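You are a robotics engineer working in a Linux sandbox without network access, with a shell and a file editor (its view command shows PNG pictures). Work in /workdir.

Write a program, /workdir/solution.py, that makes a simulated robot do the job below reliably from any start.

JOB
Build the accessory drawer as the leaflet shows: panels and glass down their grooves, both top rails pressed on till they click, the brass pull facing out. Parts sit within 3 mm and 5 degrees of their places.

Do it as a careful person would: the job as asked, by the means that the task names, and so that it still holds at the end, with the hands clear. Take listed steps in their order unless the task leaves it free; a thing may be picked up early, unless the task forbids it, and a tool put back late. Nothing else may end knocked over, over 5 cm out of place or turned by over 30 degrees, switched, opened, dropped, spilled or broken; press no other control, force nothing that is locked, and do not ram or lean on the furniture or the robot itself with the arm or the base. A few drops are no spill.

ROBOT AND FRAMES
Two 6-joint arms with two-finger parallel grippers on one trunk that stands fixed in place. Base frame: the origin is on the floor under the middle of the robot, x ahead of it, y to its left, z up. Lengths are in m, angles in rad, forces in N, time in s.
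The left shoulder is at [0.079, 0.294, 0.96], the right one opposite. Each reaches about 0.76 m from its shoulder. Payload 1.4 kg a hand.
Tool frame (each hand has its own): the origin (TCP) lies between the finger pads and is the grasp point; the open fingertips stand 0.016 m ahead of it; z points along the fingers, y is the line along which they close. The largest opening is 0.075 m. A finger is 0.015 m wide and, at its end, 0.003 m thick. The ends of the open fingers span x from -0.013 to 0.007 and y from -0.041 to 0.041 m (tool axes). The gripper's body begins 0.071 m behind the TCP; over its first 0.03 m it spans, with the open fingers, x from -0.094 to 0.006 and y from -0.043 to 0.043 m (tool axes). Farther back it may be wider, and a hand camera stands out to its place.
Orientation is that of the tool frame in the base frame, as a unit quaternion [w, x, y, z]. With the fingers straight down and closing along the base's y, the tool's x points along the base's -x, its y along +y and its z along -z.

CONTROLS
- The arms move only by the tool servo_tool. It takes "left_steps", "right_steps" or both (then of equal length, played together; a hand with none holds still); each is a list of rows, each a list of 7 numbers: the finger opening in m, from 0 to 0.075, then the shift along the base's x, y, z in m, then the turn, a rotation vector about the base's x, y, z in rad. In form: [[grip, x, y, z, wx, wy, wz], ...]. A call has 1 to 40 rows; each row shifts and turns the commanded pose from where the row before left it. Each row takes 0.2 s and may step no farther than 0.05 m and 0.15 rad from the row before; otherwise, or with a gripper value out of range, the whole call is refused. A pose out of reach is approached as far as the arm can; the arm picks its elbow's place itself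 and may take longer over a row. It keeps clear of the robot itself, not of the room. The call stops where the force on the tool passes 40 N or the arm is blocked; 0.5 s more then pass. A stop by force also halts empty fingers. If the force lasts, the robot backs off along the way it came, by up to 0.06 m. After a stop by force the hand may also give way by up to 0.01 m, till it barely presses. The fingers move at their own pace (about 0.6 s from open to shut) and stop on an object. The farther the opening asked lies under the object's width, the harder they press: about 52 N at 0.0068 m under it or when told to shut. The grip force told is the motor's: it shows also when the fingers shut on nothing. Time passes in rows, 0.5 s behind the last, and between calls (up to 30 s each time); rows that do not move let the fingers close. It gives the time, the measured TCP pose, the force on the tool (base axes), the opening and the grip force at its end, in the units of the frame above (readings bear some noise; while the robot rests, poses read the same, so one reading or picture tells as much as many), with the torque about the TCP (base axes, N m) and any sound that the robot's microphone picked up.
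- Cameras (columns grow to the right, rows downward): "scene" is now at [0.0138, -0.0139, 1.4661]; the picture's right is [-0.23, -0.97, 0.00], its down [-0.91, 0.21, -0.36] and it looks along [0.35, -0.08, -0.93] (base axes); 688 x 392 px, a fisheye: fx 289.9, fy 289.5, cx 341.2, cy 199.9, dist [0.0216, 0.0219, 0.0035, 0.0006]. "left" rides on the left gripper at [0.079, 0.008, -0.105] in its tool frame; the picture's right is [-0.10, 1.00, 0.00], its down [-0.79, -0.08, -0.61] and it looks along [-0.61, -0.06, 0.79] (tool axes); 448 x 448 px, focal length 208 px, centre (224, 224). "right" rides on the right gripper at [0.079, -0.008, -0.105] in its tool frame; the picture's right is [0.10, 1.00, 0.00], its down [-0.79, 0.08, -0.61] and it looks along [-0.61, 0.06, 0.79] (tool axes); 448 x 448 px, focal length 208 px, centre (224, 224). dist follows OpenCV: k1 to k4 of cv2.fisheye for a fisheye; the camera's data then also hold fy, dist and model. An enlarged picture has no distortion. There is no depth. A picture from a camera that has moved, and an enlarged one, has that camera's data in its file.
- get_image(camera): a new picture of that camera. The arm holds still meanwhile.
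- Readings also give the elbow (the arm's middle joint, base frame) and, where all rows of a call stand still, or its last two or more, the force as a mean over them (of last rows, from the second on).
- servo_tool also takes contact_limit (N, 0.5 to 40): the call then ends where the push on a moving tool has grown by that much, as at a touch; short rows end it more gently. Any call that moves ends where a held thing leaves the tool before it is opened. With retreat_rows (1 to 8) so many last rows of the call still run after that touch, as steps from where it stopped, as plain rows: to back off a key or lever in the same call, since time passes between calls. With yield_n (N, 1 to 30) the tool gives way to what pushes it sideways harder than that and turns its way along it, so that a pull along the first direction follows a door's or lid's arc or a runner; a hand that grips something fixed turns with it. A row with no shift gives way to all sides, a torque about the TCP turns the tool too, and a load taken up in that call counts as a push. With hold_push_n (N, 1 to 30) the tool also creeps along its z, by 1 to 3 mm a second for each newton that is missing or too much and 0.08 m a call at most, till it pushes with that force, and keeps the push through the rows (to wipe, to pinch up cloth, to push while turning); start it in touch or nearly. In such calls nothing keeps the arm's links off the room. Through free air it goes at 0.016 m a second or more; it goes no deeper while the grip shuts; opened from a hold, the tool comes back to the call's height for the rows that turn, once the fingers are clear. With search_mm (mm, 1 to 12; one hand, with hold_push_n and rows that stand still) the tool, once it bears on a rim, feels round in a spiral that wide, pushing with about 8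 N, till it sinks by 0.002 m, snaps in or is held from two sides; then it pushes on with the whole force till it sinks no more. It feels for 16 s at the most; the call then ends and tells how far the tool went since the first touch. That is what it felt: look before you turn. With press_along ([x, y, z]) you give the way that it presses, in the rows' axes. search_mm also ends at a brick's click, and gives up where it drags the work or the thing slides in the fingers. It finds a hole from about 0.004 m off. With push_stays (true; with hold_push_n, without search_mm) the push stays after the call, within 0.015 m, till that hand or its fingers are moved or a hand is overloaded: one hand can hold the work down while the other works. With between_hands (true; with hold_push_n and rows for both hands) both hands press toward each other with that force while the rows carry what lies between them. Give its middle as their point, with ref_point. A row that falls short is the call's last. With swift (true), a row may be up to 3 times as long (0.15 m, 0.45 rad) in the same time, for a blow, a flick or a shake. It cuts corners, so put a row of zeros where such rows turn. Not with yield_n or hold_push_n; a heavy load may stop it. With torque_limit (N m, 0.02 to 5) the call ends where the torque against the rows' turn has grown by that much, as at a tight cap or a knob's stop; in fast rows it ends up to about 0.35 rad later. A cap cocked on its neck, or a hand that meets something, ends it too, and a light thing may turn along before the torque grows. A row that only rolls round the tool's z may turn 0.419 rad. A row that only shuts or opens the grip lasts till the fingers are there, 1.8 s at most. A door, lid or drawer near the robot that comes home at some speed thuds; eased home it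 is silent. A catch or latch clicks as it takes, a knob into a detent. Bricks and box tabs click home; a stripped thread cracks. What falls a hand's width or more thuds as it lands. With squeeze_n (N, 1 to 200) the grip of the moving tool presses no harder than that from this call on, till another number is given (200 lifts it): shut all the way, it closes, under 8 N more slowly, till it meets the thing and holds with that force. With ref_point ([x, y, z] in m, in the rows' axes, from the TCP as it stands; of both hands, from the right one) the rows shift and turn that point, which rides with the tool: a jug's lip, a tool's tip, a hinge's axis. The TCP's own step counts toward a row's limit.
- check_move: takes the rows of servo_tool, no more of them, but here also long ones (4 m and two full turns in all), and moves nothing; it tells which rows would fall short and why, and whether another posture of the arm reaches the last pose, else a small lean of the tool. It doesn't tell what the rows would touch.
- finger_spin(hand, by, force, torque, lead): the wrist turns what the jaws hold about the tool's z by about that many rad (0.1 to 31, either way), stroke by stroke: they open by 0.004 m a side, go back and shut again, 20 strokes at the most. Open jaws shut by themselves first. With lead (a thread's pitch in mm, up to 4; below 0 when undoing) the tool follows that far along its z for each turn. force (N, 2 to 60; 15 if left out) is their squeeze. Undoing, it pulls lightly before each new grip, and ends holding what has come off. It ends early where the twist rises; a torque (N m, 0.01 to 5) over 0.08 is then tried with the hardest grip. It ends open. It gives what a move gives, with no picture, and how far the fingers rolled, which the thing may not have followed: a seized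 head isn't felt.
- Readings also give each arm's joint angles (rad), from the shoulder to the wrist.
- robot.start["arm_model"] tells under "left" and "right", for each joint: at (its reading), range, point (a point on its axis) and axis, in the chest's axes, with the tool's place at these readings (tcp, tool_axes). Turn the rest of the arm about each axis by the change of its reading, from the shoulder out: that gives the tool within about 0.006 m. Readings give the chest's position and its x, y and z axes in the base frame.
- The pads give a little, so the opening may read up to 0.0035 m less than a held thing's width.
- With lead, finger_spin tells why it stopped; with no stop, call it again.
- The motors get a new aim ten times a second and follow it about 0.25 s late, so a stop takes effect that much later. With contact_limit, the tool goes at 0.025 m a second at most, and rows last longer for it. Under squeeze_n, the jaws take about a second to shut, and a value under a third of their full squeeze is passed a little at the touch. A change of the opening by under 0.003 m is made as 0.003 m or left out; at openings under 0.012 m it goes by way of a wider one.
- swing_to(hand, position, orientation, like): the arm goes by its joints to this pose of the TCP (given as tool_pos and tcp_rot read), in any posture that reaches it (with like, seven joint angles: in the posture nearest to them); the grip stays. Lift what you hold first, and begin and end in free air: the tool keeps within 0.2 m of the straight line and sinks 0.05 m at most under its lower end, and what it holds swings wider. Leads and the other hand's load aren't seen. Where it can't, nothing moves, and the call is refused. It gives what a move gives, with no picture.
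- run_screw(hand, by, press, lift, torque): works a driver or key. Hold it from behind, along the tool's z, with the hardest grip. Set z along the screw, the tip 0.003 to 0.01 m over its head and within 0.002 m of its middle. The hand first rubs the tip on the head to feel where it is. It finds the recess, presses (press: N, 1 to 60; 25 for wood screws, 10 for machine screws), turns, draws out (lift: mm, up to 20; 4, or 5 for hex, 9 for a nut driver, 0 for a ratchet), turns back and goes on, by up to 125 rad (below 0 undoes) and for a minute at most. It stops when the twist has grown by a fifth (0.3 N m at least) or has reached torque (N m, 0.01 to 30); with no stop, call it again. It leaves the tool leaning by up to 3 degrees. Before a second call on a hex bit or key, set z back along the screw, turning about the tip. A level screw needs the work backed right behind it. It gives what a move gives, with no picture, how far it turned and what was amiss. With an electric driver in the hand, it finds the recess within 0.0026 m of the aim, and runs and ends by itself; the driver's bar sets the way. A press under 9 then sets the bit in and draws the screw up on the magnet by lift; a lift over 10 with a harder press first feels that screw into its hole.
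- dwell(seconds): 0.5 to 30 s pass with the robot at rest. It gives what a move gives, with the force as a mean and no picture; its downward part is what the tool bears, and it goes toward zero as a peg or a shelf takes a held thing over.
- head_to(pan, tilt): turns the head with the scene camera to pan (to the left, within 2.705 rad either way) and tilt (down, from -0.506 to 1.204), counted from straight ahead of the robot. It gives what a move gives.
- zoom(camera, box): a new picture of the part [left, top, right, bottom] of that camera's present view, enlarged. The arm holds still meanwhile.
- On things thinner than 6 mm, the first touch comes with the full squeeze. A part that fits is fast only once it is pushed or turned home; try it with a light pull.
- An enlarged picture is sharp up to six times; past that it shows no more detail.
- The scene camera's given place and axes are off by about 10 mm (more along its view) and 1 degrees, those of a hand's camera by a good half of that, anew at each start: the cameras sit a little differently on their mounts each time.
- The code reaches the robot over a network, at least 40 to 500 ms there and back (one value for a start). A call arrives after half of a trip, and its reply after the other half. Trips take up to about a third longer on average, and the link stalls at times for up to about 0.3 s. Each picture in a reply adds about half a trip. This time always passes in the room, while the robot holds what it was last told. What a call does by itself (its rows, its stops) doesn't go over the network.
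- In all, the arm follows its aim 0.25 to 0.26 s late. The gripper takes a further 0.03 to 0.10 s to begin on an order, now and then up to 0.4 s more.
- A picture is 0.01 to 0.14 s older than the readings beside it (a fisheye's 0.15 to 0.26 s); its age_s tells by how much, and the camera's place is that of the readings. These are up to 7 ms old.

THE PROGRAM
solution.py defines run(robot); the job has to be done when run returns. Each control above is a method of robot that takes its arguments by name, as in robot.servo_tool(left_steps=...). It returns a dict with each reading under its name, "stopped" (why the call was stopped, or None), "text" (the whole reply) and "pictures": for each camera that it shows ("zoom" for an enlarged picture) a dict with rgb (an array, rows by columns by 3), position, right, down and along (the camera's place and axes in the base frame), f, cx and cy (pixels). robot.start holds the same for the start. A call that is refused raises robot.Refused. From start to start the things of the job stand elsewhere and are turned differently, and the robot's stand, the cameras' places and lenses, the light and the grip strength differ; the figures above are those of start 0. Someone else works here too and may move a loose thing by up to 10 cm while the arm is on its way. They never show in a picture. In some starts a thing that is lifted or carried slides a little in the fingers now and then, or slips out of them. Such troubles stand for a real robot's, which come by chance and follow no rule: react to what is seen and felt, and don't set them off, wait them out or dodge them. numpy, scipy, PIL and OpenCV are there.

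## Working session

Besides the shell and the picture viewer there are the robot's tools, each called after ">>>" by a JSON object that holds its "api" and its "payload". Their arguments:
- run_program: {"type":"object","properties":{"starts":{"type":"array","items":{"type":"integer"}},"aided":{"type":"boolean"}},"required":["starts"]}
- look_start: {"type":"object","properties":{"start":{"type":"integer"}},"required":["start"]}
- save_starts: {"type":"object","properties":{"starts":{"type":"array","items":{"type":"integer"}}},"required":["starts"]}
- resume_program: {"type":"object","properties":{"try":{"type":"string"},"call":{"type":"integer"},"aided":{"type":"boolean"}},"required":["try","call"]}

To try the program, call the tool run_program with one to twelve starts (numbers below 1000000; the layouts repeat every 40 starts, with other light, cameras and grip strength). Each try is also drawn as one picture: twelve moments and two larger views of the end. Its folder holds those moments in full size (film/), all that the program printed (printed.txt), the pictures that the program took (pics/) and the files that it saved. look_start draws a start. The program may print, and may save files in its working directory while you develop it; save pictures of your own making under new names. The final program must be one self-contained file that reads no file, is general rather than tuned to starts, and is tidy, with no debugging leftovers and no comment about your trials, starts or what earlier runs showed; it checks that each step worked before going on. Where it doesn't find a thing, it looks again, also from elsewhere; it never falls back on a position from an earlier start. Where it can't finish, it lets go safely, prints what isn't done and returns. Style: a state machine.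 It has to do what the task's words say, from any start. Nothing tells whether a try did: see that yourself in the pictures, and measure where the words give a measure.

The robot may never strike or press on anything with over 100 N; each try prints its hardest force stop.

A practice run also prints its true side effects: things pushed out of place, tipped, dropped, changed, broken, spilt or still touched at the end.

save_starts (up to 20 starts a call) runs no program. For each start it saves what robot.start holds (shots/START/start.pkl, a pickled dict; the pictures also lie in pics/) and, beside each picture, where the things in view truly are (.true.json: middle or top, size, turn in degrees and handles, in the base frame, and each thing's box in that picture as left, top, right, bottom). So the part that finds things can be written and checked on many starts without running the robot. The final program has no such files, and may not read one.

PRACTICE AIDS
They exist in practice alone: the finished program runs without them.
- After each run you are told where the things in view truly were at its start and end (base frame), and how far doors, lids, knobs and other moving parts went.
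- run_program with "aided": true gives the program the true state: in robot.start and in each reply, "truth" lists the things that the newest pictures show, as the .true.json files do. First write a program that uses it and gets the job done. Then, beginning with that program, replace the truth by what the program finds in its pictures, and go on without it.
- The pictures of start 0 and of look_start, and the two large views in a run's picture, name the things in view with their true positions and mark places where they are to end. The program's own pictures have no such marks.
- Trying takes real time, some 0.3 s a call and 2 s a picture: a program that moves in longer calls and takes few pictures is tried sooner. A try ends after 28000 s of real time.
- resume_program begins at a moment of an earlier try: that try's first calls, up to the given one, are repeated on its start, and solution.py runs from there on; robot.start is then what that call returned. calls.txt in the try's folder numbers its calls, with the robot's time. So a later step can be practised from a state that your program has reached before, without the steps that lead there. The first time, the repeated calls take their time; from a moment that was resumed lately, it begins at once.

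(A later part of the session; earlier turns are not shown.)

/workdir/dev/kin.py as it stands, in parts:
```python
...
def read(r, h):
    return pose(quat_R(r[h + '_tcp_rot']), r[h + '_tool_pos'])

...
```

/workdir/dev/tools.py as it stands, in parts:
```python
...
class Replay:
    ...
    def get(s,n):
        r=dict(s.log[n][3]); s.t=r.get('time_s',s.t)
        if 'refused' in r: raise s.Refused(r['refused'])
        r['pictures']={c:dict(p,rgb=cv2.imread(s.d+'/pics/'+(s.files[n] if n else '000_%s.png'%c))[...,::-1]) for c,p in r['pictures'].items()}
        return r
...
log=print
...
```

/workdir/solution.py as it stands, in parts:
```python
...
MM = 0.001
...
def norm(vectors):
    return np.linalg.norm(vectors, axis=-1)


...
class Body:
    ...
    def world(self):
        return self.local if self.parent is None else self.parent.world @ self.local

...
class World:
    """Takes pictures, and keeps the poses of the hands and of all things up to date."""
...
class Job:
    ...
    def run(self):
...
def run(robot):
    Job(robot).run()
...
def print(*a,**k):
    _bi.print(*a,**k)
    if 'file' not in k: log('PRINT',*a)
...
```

```bash
cd /workdir && cat src/f_plan.py
```

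```text
# ---------------------------------------------------------------- planning

def pinches():
    """Tool poses with the fingertips at the origin, and a cost for how they lean."""
    return [(spot(0, 0, 6 * abs(np.sin(lean * DEG)), flip) @ pose(tool_turn(0, lean * DEG)) @ spot(0, 0, -16),
             (lean / 25) ** 2) for lean, flip in product(range(-28, 50, 7), (0, 180))]


class Grasps:
    """Tool poses in a thing's frame: as the fingers come to it, and once they have shut on it."""
    SPAN = {Panel: 60, Rail: 90, Pull: 15}
    STYLES = {  # height of the fingertips in mm, roll and skew against the part in degrees, cost
        Panel: [(6, 0, 0, 0)],
        Rail: [(-4.2, 0, 0, 0), (-1, 0, 0, 3), (2.3, 0, 0, 10), (-4.2, 0, 25, 6), (-4.2, 0, -25, 6)],
        Pull: [(-2.5, 0, 0, 0), (-1, 0, 0, 0.5), (-1, -5, 0, 2), (1, -5, 0, 5)]}

    def __init__(self, rows, gape):
        self.take, self.hold, self.width, self.cost = map(np.array, zip(*rows))
        self.opening = self.width + gape

    @classmethod
    def of_part(cls, part):
        span, rows = cls.SPAN[type(part)], []
        for tool, cost in pinches():
            for along, (tips, roll, skew, extra) in product(range(-span, span + 1, 15), cls.STYLES[type(part)]):
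                rows.append((spot(along, 0, tips, skew) @ pose(rot_x(roll * DEG)) @ tool, spot(along, 0, tips) @ tool,
                             2 * part.shape.half[1], cost + extra + (along / min(35, 0.7 * span)) ** 2))
            for roll in (0, -20) * isinstance(part, Pull):
                endwise = spot(0, -4, -2) @ pose(rot_x(roll * DEG) @ rot_z(np.pi / 2)) @ tool
                rows.append((endwise, endwise, 2 * part.shape.half[0], cost + 6))
        return cls(rows, 0.024 if isinstance(part, Panel) else 0.015)

    @classmethod
    def of_drawer(cls, with_back):
        places = [(spot(x, y, 60, yaw), 0.022) for x in (-139, 139) for y in (-99, 99) for yaw in (0, 90)]
        places += [(spot(x, 99, 60), 0.008) for x in (-70, 0, 70)] * with_back
        return cls([(place @ tool, place @ tool, width, cost) for place, width in places for tool, cost in pinches()], 0.02)


class Transfer:
    """One hand takes a thing with one grasp to a goal on the drawer or on the board."""

    def __init__(self, thing, arm, grasps, index, base, goal, entry=0.0):
        self.thing, self.arm, self.index, self.base, self.goal, self.entry = thing, arm, index, base, goal, entry
        self.take, self.hold = grasps.take[index], grasps.hold[index]
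        self.width, self.opening = grasps.width[index], grasps.opening[index]

    def over_thing(self, height):
        return raised(self.thing.world @ self.take, height)

    def over_goal(self, height):
        return raised(self.base.world @ self.goal, height)


class Planner:
    """Chooses hands, grasps and places from what the arms can reach."""
    EXTRA_MOVE, HOPELESS = 5.0, 60.0

    def __init__(self, world):
        self.world = world
        self.grasps = {part: Grasps.of_part(part) for part in world.parts}
        self.picks = {}

    def crowding(self, arm, tools, openings, obstacles):
        """A cost that grows as the gripper nears the obstacles."""
        cost = np.zeros(len(tools))
        for opening in np.unique(openings):
            hull, same = arm.hull(opening), openings == opening
            free = clearance(apply(tools[same], hull), obstacles, 0.08 * np.maximum(-hull[:, 2] - 0.01, 0), 0.02)
            tips = np.vstack([hull[hull[:, 2] > 0] + np.array([x, y, 0]) * MM for x in (-5, 5) for y in (-3, 3)])
            tight = clearance(apply(tools[same], tips), obstacles, 0, 0.01) < -2 * MM
            cost[same] = np.where(free > -0.5 * MM, 2.0 * tight, np.inf)
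        return cost

    def access_costs(self, part, arm, frame, holds):
        """Cost of having the hand at each of these grasps while the part rests in this pose."""
        grasps, tools = self.grasps[part], frame @ holds
        cost = arm.strain(tools) + np.minimum(arm.strain(raised(tools, 0.04)), 12) / 2
        usable = np.isfinite(cost)
        others = self.world.obstacles(part)
        cost[usable] += self.crowding(arm, tools[usable], grasps.opening[usable], others + [Body(part.shape, None, frame)])
        cost[usable] += self.crowding(arm, tools[usable], grasps.width[usable], others)
        return cost

    def pick_costs(self, part, arm):
        if (part, arm) not in self.picks:
            grasps = self.grasps[part]
            self.picks[part, arm] = grasps.cost + (self.access_costs(part, arm, part.world, grasps.take) if part.found else 0)
        return self.picks[part, arm]

    def seat_costs(self, part, arm, seat, drawers):
        """Cost of each grasp for setting the part into this seat, for each pose of the drawer."""
        world, grasps = self.world, self.grasps[part]
        around = [Body(world.drawer.shape), Body(part.shape, None, seat)]
        if isinstance(part, Pull):
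            around += [Body(other.shape, None, place) for other in world.parts[:-1] for place in other.seats]
        usable = np.isfinite(self.crowding(arm, seat @ grasps.hold, grasps.opening, around))
        tools = drawers[:, None] @ (seat @ grasps.hold[usable])
        cost = np.full((len(drawers), len(usable)), np.inf)
        cost[:, usable] = arm.strain(tools) + arm.strain(raised(tools, part.ENTRY + 0.016))
        return cost + 2 * np.maximum(grasps.cost - 3, 0)

    def effort(self, part, seat, drawers):
        """Least cost of seating the part, at once or after a change of grasp, for each pose of the drawer."""
        best = np.full(len(drawers), self.HOPELESS)
        for arm, turn in product(self.world.arms, part.TURNS):
            picks = self.pick_costs(part, arm)
            if np.isfinite(picks).any():
                seats = self.seat_costs(part, arm, seat @ turn, drawers)
                best = np.minimum(best, (picks + seats).min(1))
                if not isinstance(part, Panel):
                    best = np.minimum(best, picks.min() + self.EXTRA_MOVE + (self.grasps[part].cost + seats).min(1))
        return best

    def shared_efforts(self, part, drawers):
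        """For each free seat that the part may take, the effort for it and for its twin."""
        seats = self.world.free_seats(part)
        twins = [other for other in self.world.to_do if other.seats is part.seats and other is not part]
        return np.array([self.effort(part, seat, drawers) + sum(self.effort(twin, rest, drawers) for twin in twins)
                         for seat, rest in zip(seats, seats[::-1])])

    def to_seat(self, part, seat):
        """The cheapest transfer of the part to this seat, after its cost."""
        drawer, best = self.world.drawer, (np.inf, None)
        for arm, turn in product(self.world.arms, part.TURNS):
            cost = self.pick_costs(part, arm) + self.seat_costs(part, arm, seat @ turn, drawer.world[None])[0]
            if cost.min() < best[0]:
                best = cost.min(), Transfer(part, arm, self.grasps[part], cost.argmin(), drawer, seat @ turn, part.ENTRY)
        return best

    def free_places(self, part):
        """Poses on the board in which the part would rest clear of everything."""
        world, half = self.world, part.shape.half
        places = np.array([spot(side * x, y, 0, yaw) for side in (-1, 1) for x in range(230, 420, 30)
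                           for y in range(-135, 136, 30) for yaw in range(0, 360, 30)])
        outline = Shape([block(*np.outer(half[:2] / MM + [12, 22], [-1, 1]).ravel(), 4, 5)]).hull
        spots = abs(apply(places, outline))
        places = places[(spots[..., 0].min(1) > 0.195) & (spots.max(1) < [0.45, 0.18, 1]).all(1)]
        places = places[clearance(apply(world.board.world @ places, outline), world.obstacles(part)) > 0]
        rest = pose(rot_x(16 * DEG * isinstance(part, Pull)))
        return places @ raised(rest, -apply(rest, part.shape.hull)[:, 2].min())

    def to_board(self, part, seats, drawer):
        """The best transfer to a free place from which the part is easy to seat, after its cost."""
        world, grasps, best = self.world, self.grasps[part], (np.inf, None)
        places = self.free_places(part)
        frames = world.board.world @ places
        for arm in world.arms:
            picks = self.pick_costs(part, arm)
            later = grasps.cost + np.min([self.seat_costs(part, arm, seat @ turn, drawer[None])[0]
                                          for seat, turn in product(seats, part.TURNS)], 0).clip(0, 20)
            strain = arm.strain(frames[:, None] @ grasps.hold)
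            rough = (picks + strain).min(1) + (later + strain).min(1) + norm((frames - part.world)[:, :3, 3])
            for k in np.argsort(rough)[:min(5, np.isfinite(rough).sum())]:
                access = self.access_costs(part, arm, frames[k], grasps.hold)
                cost = (picks + access).min() + (later + access).min() + self.EXTRA_MOVE
                if cost < best[0]:
                    best = cost, Transfer(part, arm, grasps, (picks + access).argmin(), world.board, places[k])
        return best

    def drawer_paths(self):
        """Ways to slide the drawer between the racks and to turn it there, in the board's frame."""
        start = inv(self.world.board.world) @ self.world.drawer.world
        for y, way in product((0, -25, -50), (1, -1)):
            middle = spot(0, y, 0, yaw_of(start) / DEG)
            shares = np.linspace(0, 1, int(norm((middle - start)[:3, 3]) / 0.015) + 2)
            yield np.array([between(start, middle, share) for share in shares]
                           + [middle @ spot(0, 0, 0, way * turn) for turn in range(6, 181, 6)])

    def best_drawer_path(self):
        """The path after which the rest of the job is easiest, and the loose parts in its way."""
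        world, best = self.world, (np.inf, None, [])
        paths = list(self.drawer_paths())
        firsts = {id(part.seats): part for part in world.to_do[::-1]}.values()
        efforts = sum(self.shared_efforts(part, world.board.world @ np.concatenate(paths)).min(0) for part in firsts)
        outline = Shape([block(-158, 158, -118, 118, 4, 5)]).hull
        loose = [part for part in world.to_do if part.found and not isinstance(part, Panel)]
        for path, effort in zip(paths, np.split(efforts, np.cumsum([len(path) for path in paths]))):
            spots, steps = apply(world.board.world @ path, outline), np.arange(len(path))
            free = clearance(spots, world.obstacles(world.drawer, *loose))
            blocked = np.cumsum(free < min(free[0], 0)) > 0
            met = [np.cumsum(clearance(spots, [part]) < 0.005) * steps > 0 for part in loose]
            cost = np.where(blocked, np.inf, effort + self.EXTRA_MOVE * ((steps > 0) + sum(met)) + 0.15 * steps)
            end = cost.argmin()
            if cost[end] < best[0]:
                best = cost[end], path[:end + 1], [part for part, hit in zip(loose, met) if hit[end]]
        return best[1:]

    def drag_along(self, path):
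        """The transfer that takes the drawer farthest along the path."""
        world, options = self.world, []
        grasps = Grasps.of_drawer(world.parts[0].done)
        for arm in world.arms:
            tools = (world.board.world @ path)[:, None] @ grasps.hold
            strain = np.maximum.accumulate(arm.strain(tools) + arm.strain(raised(tools, 0.05)) / 2)
            usable = np.flatnonzero(strain[1] < 6)
            usable = usable[np.isfinite(self.crowding(arm, tools[0, usable], grasps.opening[usable], world.obstacles()))]
            for k in usable:
                free = clearance(apply(tools[:, k], arm.hull(grasps.opening[k])), world.obstacles(world.drawer))
                count = np.cumprod((strain[:, k] < 6) & (free > min(0.012, free[0] - MM))).sum()
                if count > 1:
                    cost = grasps.cost[k] + strain[count - 1, k] - count + self.EXTRA_MOVE * (count < len(path))
                    options.append((cost, Transfer(world.drawer, arm, grasps, k, world.board, path[:count])))
        return min(options, key=lambda option: option[0])[1] if options else None

    def next_transfer(self):
        """What to move next, or None if there is no way."""
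        world, self.picks = self.world, {}
        part, drawer = world.to_do[0], world.drawer.world
        efforts = self.shared_efforts(part, drawer[None])[:, 0]
        if part is world.parts[0] or efforts.min() > 2 * self.EXTRA_MOVE:
            path, in_the_way = self.best_drawer_path()
            if in_the_way:
                transfer = self.to_board(in_the_way[0], in_the_way[0].seats, world.board.world @ path[-1])[1]
            else:
                transfer = self.drag_along(path) if len(path) > 1 else None
            if transfer:
                return transfer
        seat = world.free_seats(part)[efforts.argmin()]
        options = [self.to_seat(part, seat)]
        if options[0][0] > self.EXTRA_MOVE and not isinstance(part, Panel):
            options.append(self.to_board(part, [seat], drawer))
        return min(options, key=lambda option: option[0])[1]

    def lookout(self, transfer):
        """A pose from which the free hand sees the part's ends meet their guides, or None."""
        world, worker, part = self.world, transfer.arm, transfer.thing
        arm, head = world.other(worker), world.head.world[:3, 3]
        frames = [transfer.over_goal(height) for height in (transfer.entry, 0, transfer.entry + 0.05)]
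        busy = [worker.posed(worker.within_reach(frame @ transfer.hold)) for frame in frames]
        ends = apply(frames[0], part.ends)

        def sight(eye, bodies):
            rays = (ends - eye) / norm(ends - eye)[:, None]
            seen = ~ray_hits(eye, ends, np.concatenate([body.planes for body in bodies]), 1.0, -0.008)
            return seen[:, None, None] * (np.eye(3) - rays[:, :, None] * rays[:, None])

        options = []
        for heading, dip, distance in product(range(0, 360, 15), (12, 22, 32, 42, 52), (0.25, 0.3, 0.37, 0.45, 0.55)):
            turn = tool_turn(heading * DEG, (75 - dip) * DEG)
            eye = ends.mean(0) - distance * tool_turn(heading * DEG, (90 - dip) * DEG)[:, 2]
            tool = pose(turn, eye - turn @ arm.camera.local[:3, 3])
            if arm.strain(tool) < 3:
                bodies = arm.posed(arm.solve(tool))
                sights = sight(head, busy[0] + bodies) + sight(eye, busy[0]) * 0.5 / distance + 0.05 * np.eye(3)
                broadside = abs(frames[0][:2, 1] @ rot_z(heading * DEG)[:2, 0])
                blur = np.sqrt(np.trace(inv(sights), axis1=1, axis2=2)).sum()
                options.append((blur + 1.5 * abs(broadside - 0.8) + 0.1 * arm.strain(tool) + (distance < 0.3), tool, bodies))
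        others = sum(busy, worker.bodies) + [Body(part.shape, None, frame) for frame in frames] + world.obstacles()
        for _, tool, bodies in sorted(options, key=lambda option: option[0]):
            if clearance(np.vstack([body.hull for body in bodies[:4] + bodies[5:]]), others) > 0.045:
                return tool
        return None
```

```bash
cd /workdir && cat dev/mk dev/rec.py dev/hook.py dev/ed.py dev/tools.py dev/replay.py dev/pic.py dev/simplan.py && ls runs | tail -20
```

```text
#!/bin/sh
cd /workdir; cat src/*.py dev/rec.py dev/hook.py $@ > solution.py; python3 -m pyflakes solution.py 2>/dev/null; python3 -c "import runpy; runpy.run_path('solution.py')"
import pickle as _pk, time as _tm
class Recorder:
    def __init__(s,robot):
        s._r=robot; s.start=robot.start; s.Refused=robot.Refused; s.n=0; s.f=open('log.pkl','wb'); s.truth={}; s.t=0
        s._put('start',{},robot.start)
    def _put(s,name,args,r):
        r=dict(r); r['pictures']={c:{k:v for k,v in p.items() if k!='rgb'} for c,p in r.get('pictures',{}).items()}
        s.t=r.get('time_s',s.t)
        _pk.dump((s.n,name,args,r),s.f); s.f.flush()
    def __getattr__(s,name):
        def call(**a):
            s.n+=1
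            try: r=getattr(s._r,name)(**a)
            except s.Refused as e:
                s._put(name,a,{'refused':str(e)}); raise
            s._put(name,a,r); return r
        return call
def show(T):
    e=Rotation.from_matrix(T[:3,:3]).as_euler('ZYX',degrees=True)
    return '(%.1f %.1f %.1f | y%.1f p%.1f r%.1f)'%(*T[:3,3]*1000,*e)
def tw(T):
    t=to_twist(T); return '[%.2f %.2f %.2f deg %.1f %.1f %.1f mm]'%(*t[:3]/DEG,*t[3:]/MM)
def sd(c):
    t=np.sqrt(np.diag(c)); return '<%.2f %.2f %.2f deg %.2f %.2f %.2f mm>'%(*t[:3]/DEG,*t[3:]/MM)
_logf=None
def log(*a):
    global _logf
    if _logf is None: _logf=open('dbg.txt','w')
    print(*a,file=_logf,flush=True)
np.set_printoptions(precision=2,suppress=True,linewidth=170)
import functools as _ft
def _wrap(cls,name,after=None,before=None):
    f=getattr(cls,name)
    @_ft.wraps(f)
    def g(s,*a,**k):
        if before: before(s,*a,**k)
        r=f(s,*a,**k)
        if after: after(s,r,*a,**k)
        return r
    setattr(cls,name,g)
def _nm(b): return getattr(b,'name','board')
def _obs(w,fit,views,bodies,unknowns):
    arms=[a for a in w.arms if any(v.camera is a.camera for v in views)]
    log('  ',w.robot.n,'obs',' '.join(a.name[0]+tw(inv(a.tool)@a.hand.world) for a in arms),' '.join('%s %s'%(_nm(b).split()[-1],'/'.join('%.2f'%fit.support(b,[v])[0] for v in views)) for b in bodies),
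        ' '.join('d'+tw(inv(u.prior)@u.local) for u in unknowns[:1]))
_wrap(World,'observe',_obs)
_wrap(World,'best_pose',lambda w,r,b,fr,d,v: log('  ',w.robot.n,'best',_nm(b),np.array(r[:3]),show(b.world)))
_wrap(World,'update',lambda w,r,rd: log('  ',w.robot.n,'HEARD',rd['heard']) if rd.get('heard') else None)
def _task(p,t):
    if t: log('TASK',t.thing.name,t.arm.name,'to',_nm(t.base),'take',show(t.take),'goal',show(t.goal if t.goal.ndim==2 else t.goal[-1]),t.goal.shape[:-2])
_wrap(Planner,'next_transfer',_task)
_wrap(Planner,'lookout',lambda p,r,t: log('   lookout',r is not None and show(r)))
_wrap(Job,'measure',lambda j,r,d: log('      OFF',(j.offset/MM).ravel().round(1),'roll %.1f'%(to_twist(inv(j.task.over_goal(0))@j.task.thing.world)[0]/DEG),'lead',((j.task.arm.aim-j.task.arm.tool)[:3,3]/MM).round(0),'inhand',tw(j.task.hold@inv(j.task.arm.hand.world)@j.task.thing.world)))
_wrap(Mover,'set_grip',lambda m,r,a,o: log('   grip',a.opening))
_wrap(Mover,'stand',lambda m,r,a,c,**k: log('   push',k['hold_push_n'],a.force,show(a.tool)) if k.get('hold_push_n') else None)
for _n,_f in list(vars(Job).items()):
    if callable(_f) and _f.__code__.co_argcount==1 and _n!='run' and not hasattr(_f,'__wrapped__'):
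        _wrap(Job,_n,None,lambda j,_n=_n: log(j.robot.n,'%.0fs'%j.robot.t,_n.upper()))
import builtins as _bi
def print(*a,**k):
    _bi.print(*a,**k)
    if 'file' not in k: log('PRINT',*a)
def run(robot):
    global JOB
    JOB=Job(Recorder(robot))
    try: JOB.run()
    except Exception:
        import traceback; log(traceback.format_exc()); print('CRASH',traceback.format_exc()[-300:])
def sub(f,a,b):
    f=__import__('glob').glob('/workdir/src/'+f+'*')[0] if '/' not in f else f
    s=open(f).read(); assert s.count(a)==1,(f,a,s.count(a)); open(f,'w').write(s.replace(a,b))
import glob,pickle,json,time,sys,os
import numpy as np,cv2
if os.path.exists("/tmp/a.png"): os.remove("/tmp/a.png")
np.set_printoptions(precision=3,suppress=True,linewidth=170)
for f in sorted(glob.glob('/workdir/src/*.py')): exec(compile(open(f).read(),f,'exec'))
def overlay(view,bodies,scenery=None,k=1,step=5):
    im=np.asarray(view.lens['rgb'])[...,::-1].copy()
    if k!=1: im=cv2.resize(im,None,fx=k,fy=k,interpolation=cv2.INTER_CUBIC)
    cols=[(0,0,255),(0,200,0),(255,0,255),(255,100,0),(0,140,255),(200,200,0)]
    for i,b in enumerate(bodies):
        if not len(b.shape.points): continue
        p,px,n=view.edge_points(b,scenery or bodies,step/k,5000)
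        for u,v in (px+.5)*k-.5: cv2.circle(im,(int(round(u*4)),int(round(v*4))),3,cols[i%6],-1,cv2.LINE_AA,2)
    return im
def mont(ims,cols,size=None,out='/tmp/a.png'):
    size=size or ims[0].shape[1]
    ims=[cv2.resize(i,(size,int(i.shape[0]*size/i.shape[1])),interpolation=cv2.INTER_AREA if i.shape[1]>size else cv2.INTER_CUBIC) for i in ims]
    h=max(i.shape[0] for i in ims); rows=(len(ims)+cols-1)//cols
    W=np.zeros((rows*h,cols*size,3),np.uint8)
    for k,i in enumerate(ims): W[k//cols*h:k//cols*h+i.shape[0],k%cols*size:(k%cols+1)*size]=i
    cv2.imwrite(out,W)
def label(im,t):
    cv2.putText(im,str(t),(4,16),cv2.FONT_HERSHEY_SIMPLEX,0.55,(0,0,0),3); cv2.putText(im,str(t),(4,16),cv2.FONT_HERSHEY_SIMPLEX,0.55,(0,255,255),1); return im
def show(T):
    e=Rotation.from_matrix(T[:3,:3]).as_euler('ZYX',degrees=True)
    return '(%.1f %.1f %.1f | y%.1f p%.1f r%.1f)'%(*T[:3,3]*1000,*e)
def tw(T):
    t=to_twist(T); return '[%.2f %.2f %.2f deg %.1f %.1f %.1f mm]'%(*t[:3]/DEG,*t[3:]/MM)
def sd(c):
    t=np.sqrt(np.diag(c)); return '<%.2f %.2f %.2f deg %.2f %.2f %.2f mm>'%(*t[:3]/DEG,*t[3:]/MM)
def load_log(d):
    out=[]; f=open(d+'/log.pkl','rb')
    while True:
        try: out.append(pickle.load(f))
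        except EOFError: return out
class EndOfLog(BaseException): pass
class Replay:
    class Refused(Exception): pass
    def __init__(s,d):
        s.d=d; s.log=load_log(d); s.n=0; s.t=0
        fs=sorted((f for f in os.listdir(d+'/pics') if f.endswith('png') and not f.startswith('000')),key=lambda f:int(f.split('_')[0]))
        s.files=dict(zip([e[0] for e in s.log[1:] if e[3].get('pictures')],fs)); s.start=s.get(0)
    def get(s,n):
        r=dict(s.log[n][3]); s.t=r.get('time_s',s.t)
        if 'refused' in r: raise s.Refused(r['refused'])
        r['pictures']={c:dict(p,rgb=cv2.imread(s.d+'/pics/'+(s.files[n] if n else '000_%s.png'%c))[...,::-1]) for c,p in r['pictures'].items()}
        return r
    def __getattr__(s,name):
        def call(**a):
            s.n+=1
            if s.n>=len(s.log) or s.log[s.n][1]!=name: raise EndOfLog((s.n,name))
            return s.get(s.n)
        return call
def true_things(s):
    T={}
    for c in ('scene','left','right'):
        for t in json.load(open(f'/workdir/shots/{s%40}/pics/000_{c}.true.json'))['things']:
            if 'size' in t: T[(t['name'],tuple(t['centre']))]=t
    return list(T.values())
log=print
def det_sets():
    class O: start=pickle.load(open('/workdir/shots/0/start.pkl','rb'))
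    for s,head,L,pics,T in pickle.load(open('/workdir/dev/det.pkl','rb')):
        w=World(O); w.arms=[]; w.head.local=head
        for p in w.parts[:4]: p.found=True
        for b,l in zip(w.things,L): b.local=l
        yield s,w,[View(p,w.head) for p in pics],[(t,View(p,w.head),f) for t,p,f in T]
def crop(im,view,body,m=15):
    px=view.project(body.box)[0]; c=(px.min(0)+px.max(0))/2; h=(px.max(0)-px.min(0)).max()/2+m
    k=im.shape[0]/view.size[1]
    return cv2.getRectSubPix(im,(int(2*h*k),)*2,tuple(map(float,c*k)))
def true_world(s):
    class O: start=pickle.load(open('/workdir/shots/%d/start.pkl'%s,'rb'))
    w=World(O); P={}
    for t in true_things(s):
        n=t['name'][:2]; T=flat_pose(*t['centre'][:2],(t['yaw']+(90 if n in('si','to') else 0))*DEG,t['centre'][2])
        if n=='br': T=shift(z=.001)@T@pose(rot_x(t['tilt']*DEG))
        if n=='to': T=shift(z=.001)@T
        P.setdefault(n,[]).append(T)
    w.board.local=P['ba'][0]@inv(w.parts[0].rack); w.board.local[2,3]=BOARD_TOP
    w.drawer.local=P['dr'][0]; w.drawer.local[2,3]=BOARD_TOP
    for p,T in zip(w.parts,P['ba']+P['si']+P['gl']+(P['to']*2)[:2]+P['br']): p.local=T; p.found=True
    if len(P['to'])==1: w.parts[5].found=False
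    return w
# usage: replay.py rundir cols size n1 n2 ... [cur]  -> overlays of the fits that ended at these calls
exec(open('/workdir/dev/tools.py').read())
d=sys.argv[1]; cur='cur' in sys.argv; verbose='v' in sys.argv
cols,size=int(sys.argv[2]),int(sys.argv[3]); NS=[int(a) for a in sys.argv[4:] if a.isdigit()]
src=open('/workdir/solution.py' if cur else d+'/solution.py').read()
exec(compile(src,'solution.py','exec'))
R=Replay(d); Recorder=lambda r:r
log=(lambda *a: print(*a) if R.n>=min(NS)-3 else None) if verbose else (lambda *a:None)
IM={}; FITS={}
_ref=Fit.refine
def refine(self):
    _ref(self)
    if R.n in NS:
        FITS[R.n]=self
        IM[R.n]=[label(overlay(v,self.bodies,self.scenery,k=size/v.size[0],step=8),'%d %.2f'%(R.n,self.support(None,[v])[0])) for v in self.views]
    return self
Fit.refine=refine
R.log=R.log[:max(NS)+1]
try: run(R)
except EndOfLog as e: print('end',e)
mont([i for n in NS for i in IM.get(n,[])],cols,size)
# usage: pic.py rundir cols size n1 n2 ... -> pictures taken at these calls
exec(open('/workdir/dev/tools.py').read())
R=Replay(sys.argv[1])
mont([label(cv2.imread(R.d+'/pics/'+R.files[int(n)]),n) for n in sys.argv[4:]],int(sys.argv[2]),int(sys.argv[3]))
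# plans the whole job on the true layouts, teleporting things
exec(open('/workdir/dev/tools.py').read())
for s in [int(a) for a in sys.argv[1:]] or range(40):
    w=true_world(s); w.head.local=pose(place=(0.02,0,1.47)); P=Planner(w); out=[]; t=time.time()
    for a in w.arms:
        a.tool=a.tool_at(a.rest_angles); a.predict()
        for l,f in zip(a.links,a.joint_frames(a.rest_angles)[1:]): l.local=f
    while w.to_do and len(out)<14:
        T=P.next_transfer()
        if T is None: out.append('FAIL '+w.to_do[0].name); break
        lean=np.degrees(np.arcsin(-T.hold[2,0])); tag=T.arm.name[0].upper()
        if T.thing is w.drawer:
            out.append('DRAG%s %.0f>%.0f,y%.0f(l%.0f)'%(tag,yaw_of(T.goal[0])/DEG,yaw_of(T.goal[-1])/DEG,T.goal[-1][1,3]/MM,lean)); w.drawer.local=w.board.world@T.goal[-1]
        elif T.base is w.board:
            out.append('STAGE%s %s(%.1f)'%(tag,T.thing.name[-4:],P.pick_costs(T.thing,T.arm)[T.index])); T.thing.local=w.board.world@T.goal
        else:
            c=P.pick_costs(T.thing,T.arm)[T.index]+P.seat_costs(T.thing,T.arm,T.goal,w.drawer.world[None])[0,T.index]
            for f,sg in zip(T.arm.fingers,(1,-1)): f.local=shift(y=sg*T.width/2)
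            lo=P.lookout(T)
            out.append('%s%.1f/%s'%(tag,c,'NO' if lo is None else '%.0f'%(100*norm((lo@w.other(T.arm).camera.local-T.over_goal(0))[:2,3])))); T.thing.parent=w.drawer; T.thing.local=T.goal; T.thing.done=True; T.thing.found=True
    print(s,' '.join(out),'%.0fs'%(time.time()-t),flush=True)
009_start41
009_start42
009_start43
009_start44
009_start45
009_start46
009_start48
009_start49
009_start50
009_start51
009_start52
009_start54
010_start5
011_start5
012_start2
012_start5
013_start5
013_start7
014_start5
014_start7
```

```bash
cd /workdir && tail -60 runs/014_start5/dbg.txt | cut -c1-220; ls runs/014_start5 | head -20; du -sh runs; df -h /workdir | tail -1
```

```text
   336 obs r[1.32 1.71 1.94 deg 10.0 7.6 -3.2 mm] floor 0.88/0.82/0.94 rail 0.88/0.95/0.94 d[0.02 -0.06 0.01 deg 0.0 0.5 -0.2 mm]
      OFF [ 0.1  0.9 12.8  0.1  1.3 13.2] roll 0.1 lead [1. 2. 3.] inhand [0.48 0.69 -0.35 deg 1.4 -0.3 0.4 mm]
   340 obs r[1.45 1.76 2.01 deg 9.9 7.5 -3.3 mm] floor 0.91/0.81/0.92 rail 0.76/0.96/0.93 d[-0.11 -0.06 0.08 deg 0.0 -0.3 -0.9 mm]
      OFF [ 1.4 -0.2 10.2  1.3  0.5 11.3] roll -0.1 lead [2. 2. 5.] inhand [0.37 0.63 -0.28 deg 1.5 -0.6 -0.5 mm]
   344 obs r[1.44 1.79 1.99 deg 10.0 7.7 -3.2 mm] floor 0.86/0.84/0.93 rail 0.85/0.97/0.94 d[0.00 0.08 -0.14 deg 0.3 0.2 0.5 mm]
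      OFF [ 0.5  0.2 13.4  0.5 -1.1 13.8] roll -0.0 lead [2. 1. 5.] inhand [0.37 0.71 -0.41 deg 1.8 -0.4 0.0 mm]
   348 obs r[1.46 1.78 2.00 deg 10.0 7.7 -3.3 mm] floor 0.86/0.85/0.93 rail 0.83/0.97/0.93 d[0.03 -0.12 0.18 deg -0.5 -0.5 0.2 mm]
      OFF [-0.2  0.2 13.7 -0.2 -0.4 13.2] roll -0.0 lead [3. 2. 5.] inhand [0.40 0.60 -0.23 deg 1.2 -0.9 0.2 mm]
348 338s ENTER
   352 obs r[1.44 1.74 1.99 deg 10.1 7.7 -3.2 mm] floor 0.89/0.79/0.93 rail 0.87/0.80/0.90 d[0.53 0.05 -0.19 deg 0.7 1.1 0.1 mm]
      OFF [-0.6  0.2  5.1 -0.6 -0.2  3.6] roll 0.6 lead [2. 1. 1.] inhand [0.92 0.65 -0.42 deg 1.9 0.2 0.3 mm]
   356 obs r[1.44 1.72 2.00 deg 10.1 7.7 -3.4 mm] floor 0.88/0.79/0.94 rail 0.85/0.81/0.85 d[0.42 0.05 -0.05 deg -0.1 -0.2 0.4 mm]
      OFF [-0.4  0.4  2.3 -0.4 -0.3  0.6] roll 1.0 lead [2. 1. 0.] inhand [1.34 0.70 -0.47 deg 1.8 -0.0 0.7 mm]
356 342s LOWER
   360 obs r[1.32 1.66 1.93 deg 10.1 7.8 -3.4 mm] floor 0.90/0.74/0.95 rail 0.88/0.80/0.81 d[0.14 -0.10 -0.04 deg 0.2 0.1 -0.0 mm]
      OFF [-0.5  0.5  2.5 -0.5 -0.2  0.3] roll 1.3 lead [ 2.  1. -5.] inhand [1.48 0.59 -0.51 deg 2.0 0.1 0.7 mm]
   364 obs r[1.39 1.79 1.94 deg 10.1 7.8 -3.5 mm] floor 0.86/0.77/0.94 rail 0.85/0.80/0.84 d[0.03 -0.07 0.06 deg -0.2 -0.6 0.8 mm]
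      OFF [-0.5  0.5  2.5 -0.6 -0.2  0.2] roll 1.4 lead [  2.   1. -10.] inhand [1.51 0.52 -0.45 deg 1.7 -0.5 1.5 mm]
   368 obs r[1.41 1.79 1.95 deg 10.0 7.8 -3.7 mm] floor 0.87/0.76/0.94 rail 0.85/0.78/0.81 d[-0.07 -0.14 0.11 deg -0.4 -0.4 0.3 mm]
      OFF [-0.5  0.5  2.5 -0.5 -0.2  0.2] roll 1.5 lead [  3.   2. -15.] inhand [1.44 0.38 -0.34 deg 1.4 -0.9 1.8 mm]
368 347s PRESS
   push 10 [ 2.26 -0.94 10.08] (433.0 44.3 854.1 | y179.1 p8.2 r-179.1)
   push 1 [-2.36  1.58  5.54] (432.7 44.3 854.8 | y179.1 p8.3 r-179.3)
   371 HEARD snap
   push 19 [ 1.31 -1.03 13.76] (432.2 44.2 852.2 | y179.2 p8.5 r-179.0)
   push 1 [-5.08  3.24  6.89] (432.3 44.4 853.5 | y179.2 p8.5 r-179.0)
372 358s RELEASE
   grip 0.037
374 362s CHECK
   377 obs r[1.38 1.83 1.88 deg 9.8 7.7 -3.4 mm] floor 0.86/0.77/0.95 rail 0.82/0.78/0.86 d[-0.86 -1.04 -0.06 deg 0.2 0.4 -0.1 mm]
      OFF [-0.   0.5  0.3 -0.  -0.2  0.3] roll 1.1 lead [ 0. -1. 26.] inhand [1.60 0.64 -0.70 deg 0.8 0.7 -27.9 mm]
377 362s LOOK_ROUND
   382 best drawer floor [0.88] (418.1 -91.9 748.0 | y-91.1 p-0.0 r0.0)
   382 best brass pull [0.81] (264.9 119.7 754.8 | y-154.5 p3.5 r1.4)
382 373s PLAN
TASK brass pull right to drawer floor take (0.0 1.4 14.9 | y0.0 p0.0 r175.0) goal (0.0 -105.9 75.8 | y0.0 p0.0 r0.0) ()
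382 373s APPROACH
   384 obs r[2.99 0.49 1.17 deg 10.3 -1.5 0.7 mm] board 0.66 floor 0.78 
   385 best brass pull [0.85 0.85 0.79] (263.6 119.4 755.4 | y-154.5 p3.1 r1.5)
385 380s DESCEND
   387 obs r[2.86 0.23 1.26 deg 9.8 -2.2 0.3 mm] board 0.88 floor 0.00 pull 0.77 d[0.36 -0.19 -0.15 deg -1.2 0.4 0.9 mm]
   389 obs r[2.74 0.22 1.42 deg 9.1 -2.9 0.3 mm] board 0.90 floor 0.00 pull 0.76 d[0.18 -0.08 0.02 deg -0.2 -0.1 0.0 mm]
389 384s GRASP
   grip 0.0241
390 385s LIFT
   392 obs r[2.85 0.15 1.43 deg 7.8 -3.5 0.2 mm] board 0.76 floor 0.00 pull 0.91 d[2.31 1.17 0.58 deg 0.7 0.2 1.7 mm]
392 387s CARRY
   394 obs r[0.88 1.72 1.38 deg 3.9 10.5 2.5 mm] board 0.83 floor 0.89 
   395 obs r[0.84 1.76 1.34 deg 4.3 10.9 2.6 mm] board 0.94 floor 0.92 pull 0.88 d[-0.11 0.03 -0.11 deg 0.0 0.1 -0.4 mm]
395 392s WATCH
   lookout (212.1 77.0 1003.8 | y120.0 p43.0 r180.0)
   397 obs l[0.13 1.15 0.13 deg 9.0 -6.5 -5.4 mm] board 0.86 floor 0.85 
397 398s ALIGN
   401 obs l[0.12 1.06 0.15 deg 9.8 -6.6 -5.4 mm] floor 0.93/0.91/0.96/0.92 pane 0.94/0.94/0.92/0.95 pull 0.02/0.30/0.32/0.00 d[-0.02 -0.11 -0.14 deg -0.1 0.2 -0.7 mm]
   402 obs r[0.99 1.75 1.41 deg 4.1 10.3 2.7 mm] board 0.93 floor 0.90 pull 0.92 d[0.03 -0.09 -0.22 deg 0.1 -0.0 0.8 mm]
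   403 obs l[0.12 1.06 0.16 deg 9.8 -6.7 -5.4 mm] board 0.84 floor 0.83 
   407 obs l[0.12 1.06 0.15 deg 9.9 -6.6 -5.4 mm] floor 0.93/0.92/0.96/0.91 pane 0.95/0.94/0.92/0.95 pull 0.25/0.32/0.30/0.00 d[0.05 -0.37 -0.11 deg 1.1 -0.0 -1.3 mm]
PRINT align: the brass pull or its place is not where it should be
407 398s RECOVER
PRINT Not done: brass pull.
calls.txt
dbg.txt
film
film.png
log.pkl
pics
printed.txt
solution.py
597M	runs
/dev/vda        252G  2.7G   79G   4% /
```

```bash
cd /workdir && cat > dev/cmp.py <<'E'
# usage: cmp.py rundir first last [cur] -> estimated vs true pose of the unknown thing after each observe
exec(open('/workdir/dev/tools.py').read())
d=sys.argv[1]; a,b=int(sys.argv[2]),int(sys.argv[3])
exec(compile(open('/workdir/solution.py' if 'cur' in sys.argv else d+'/solution.py').read(),'solution.py','exec'))
R=Replay(d); Recorder=lambda r:r; log=lambda *a:None
def truths(n):
    out=[]
    for k in range(n,0,-1):
        if not R.log[k][3].get('pictures'): break
        t=R.log[k][3].get('truth',[])
        out+=t['things'] if isinstance(t,dict) else t
    return [t for t in out if 'size' in t]
_o=World.observe
def observe(w,views,bodies,unknowns):
    f=_o(w,views,bodies,unknowns)
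    if R.n>=a and unknowns:
        s=''
        for u in [unknowns[0],w.drawer]:
            T=truths(R.n)
            c=u.world[:3,3]+([0,0,0.0485] if u is w.drawer else 0)
            if T:
                t=min(T,key=lambda t:norm(t['centre']-c)); s+=' | %s %s'%(t['name'],((c-t['centre'])/MM).round(1))
        print(R.n,len(views),s)
    return f
World.observe=observe
R.log=R.log[:b+1]
try: run(R)
except EndOfLog as e: pass
E
python3 dev/cmp.py runs/014_start5 0 407 2>&1 | awk 'NR<14 || NR%3==0 || $1>380' | cut -c1-150
```

```text
20 1  | back panel [-12.   -1.6  -0.3] | drawer floor [-11.    0.2   0.5]
22 1  | back panel [-12.   -1.7  -0.3] | drawer floor [-11.    0.2   0.5]
24 1  | back panel [-12.   -1.4  -0.3] | drawer floor [-11.    0.2   0.5]
27 1  | back panel [-12.7  -1.1   0.5] | drawer floor [-11.    0.2   0.5]
29 1  | back panel [-11.8  -1.    2.6] | drawer floor [-11.    0.2   0.5]
34 3  | back panel [-10.9  -0.6   0.7] | drawer floor [-10.3   0.    0.5]
38 3  | back panel [-10.9  -0.1   0.4] | drawer floor [-10.2   0.1   0.5]
42 3  | back panel [-10.4  -0.9   1.1] | drawer floor [-10.3   0.1   0.5]
46 3  | back panel [-10.6  -0.8  -0.1] | drawer floor [-10.4   0.    0.5]
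50 3  | back panel [-10.8  -0.7  -0. ] | drawer floor [-10.3   0.1   0.5]
54 3  | back panel [-10.5  -1.2   0.3] | drawer floor [-10.3   0.1   0.5]
58 3  | back panel [-8.9 -2.7 -0.6] | drawer floor [-10.1   0.1   0.5]
62 3  | back panel [-9.9 -2.4 -0.5] | drawer floor [-10.6  -0.    0.5]
75 1  | side panel [-11.2  -0.8  -0.3] | drawer floor [-11.1   0.2   0.5]
82 1  | side panel [-10.9  -0.3  -0.1] | drawer floor [-11.1   0.2   0.5]
90 1  | side panel [-10.9  -0.2   6.2] | drawer floor [-11.    0.2   0.5]
102 3  | side panel [-11.5   0.6  -0.3] | drawer floor [-11.1   0.1   0.5]
116 3  | side panel [-12.1   0.1  -0.4] | drawer floor [-11.2  -0.1   0.5]
127 1  | side panel [-9.3 -0.3 -0.4] | drawer floor [-11.    0.3   0.5]
137 3  | side panel [-10.6   1.1  -1. ] | drawer floor [-11.1   0.9   0.5]
146 3  | side panel [-10.3   0.6  -0.4] | drawer floor [-11.2   0.8   0.5]
158 3  | side panel [-10.5   0.8  -0.5] | drawer floor [-11.3   0.8   0.5]
173 1  | glass pane [-11.7   0.4  -0.4] | drawer floor [-11.    0.2   0.5]
180 1  | glass pane [-12.1   2.   -1.8] | drawer floor [-11.    0.2   0.5]
193 3  | glass pane [-10.4   2.8  -1.1] | drawer floor [-11.4   0.6   0.5]
205 3  | glass pane [-11.4   0.5   0.5] | drawer floor [-11.2   0.8   0.5]
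219 3  | glass pane [-11.2   0.5  -0.5] | drawer floor [-11.1   0.9   0.5]
230 1  | top rail [-13.1  -2.1   1.6] | drawer floor [-11.    0.3   0.5]
236 1  | top rail [-13.4  -1.8   1.5] | drawer floor [-11.    0.3   0.5]
246 3  | top rail [-11.8  -0.4  -0.3] | drawer floor [-11.1   0.    0.5]
258 3  | top rail [-11.5  -0.1   0.2] | drawer floor [-11.1   0.    0.5]
270 3  | top rail [-12.1   0.2  -0.1] | drawer floor [-11.1   0.    0.5]
282 3  | top rail [-12.6  -0.    0.3] | drawer floor [-11.2  -0.    0.5]
299 3  | top rail [-11.5   0.1   0.3] | drawer floor [-11.    0.1   0.5]
310 1  | top rail [-9.1 -1.1  0.8] | drawer floor [-11.    0.2   0.5]
320 3  | top rail [-10.2   0.7   0.1] | drawer floor [-11.2   0.8   0.5]
332 3  | top rail [-10.5   0.9  -0. ] | drawer floor [-11.    1.    0.5]
344 3  | top rail [-10.7   0.4  -0.4] | drawer floor [-11.    0.9   0.5]
356 3  | top rail [-10.9   1.    0.4] | drawer floor [-11.    1.    0.5]
368 3  | top rail [-10.9   0.8   0.3] | drawer floor [-11.2   0.8   0.5]
387 1  | brass pull [-9.2  1.6 -1.6] | drawer floor [-11.9   0.1   0.5]
389 1  | brass pull [-9.   1.8 -1.6] | drawer floor [-11.9   0.1   0.5]
392 1  | brass pull [-8.5  1.8  0.4] | drawer floor [-11.9   0.1   0.5]
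395 1  | brass pull [-12.2   2.2  -4.8] | drawer floor [-11.9   0.1   0.5]
401 4  | brass pull [-12.8   1.9  -6.3] | drawer floor [-12.1   0.3   0.5]
402 1  | brass pull [-12.2   1.9  -5.6] | drawer floor [-12.1   0.3   0.5]
407 4  | brass pull [-12.2   0.8  -7. ] | drawer floor [-12.1   0.3   0.5]
align: the brass pull or its place is not where it should be
Not done: brass pull.
```

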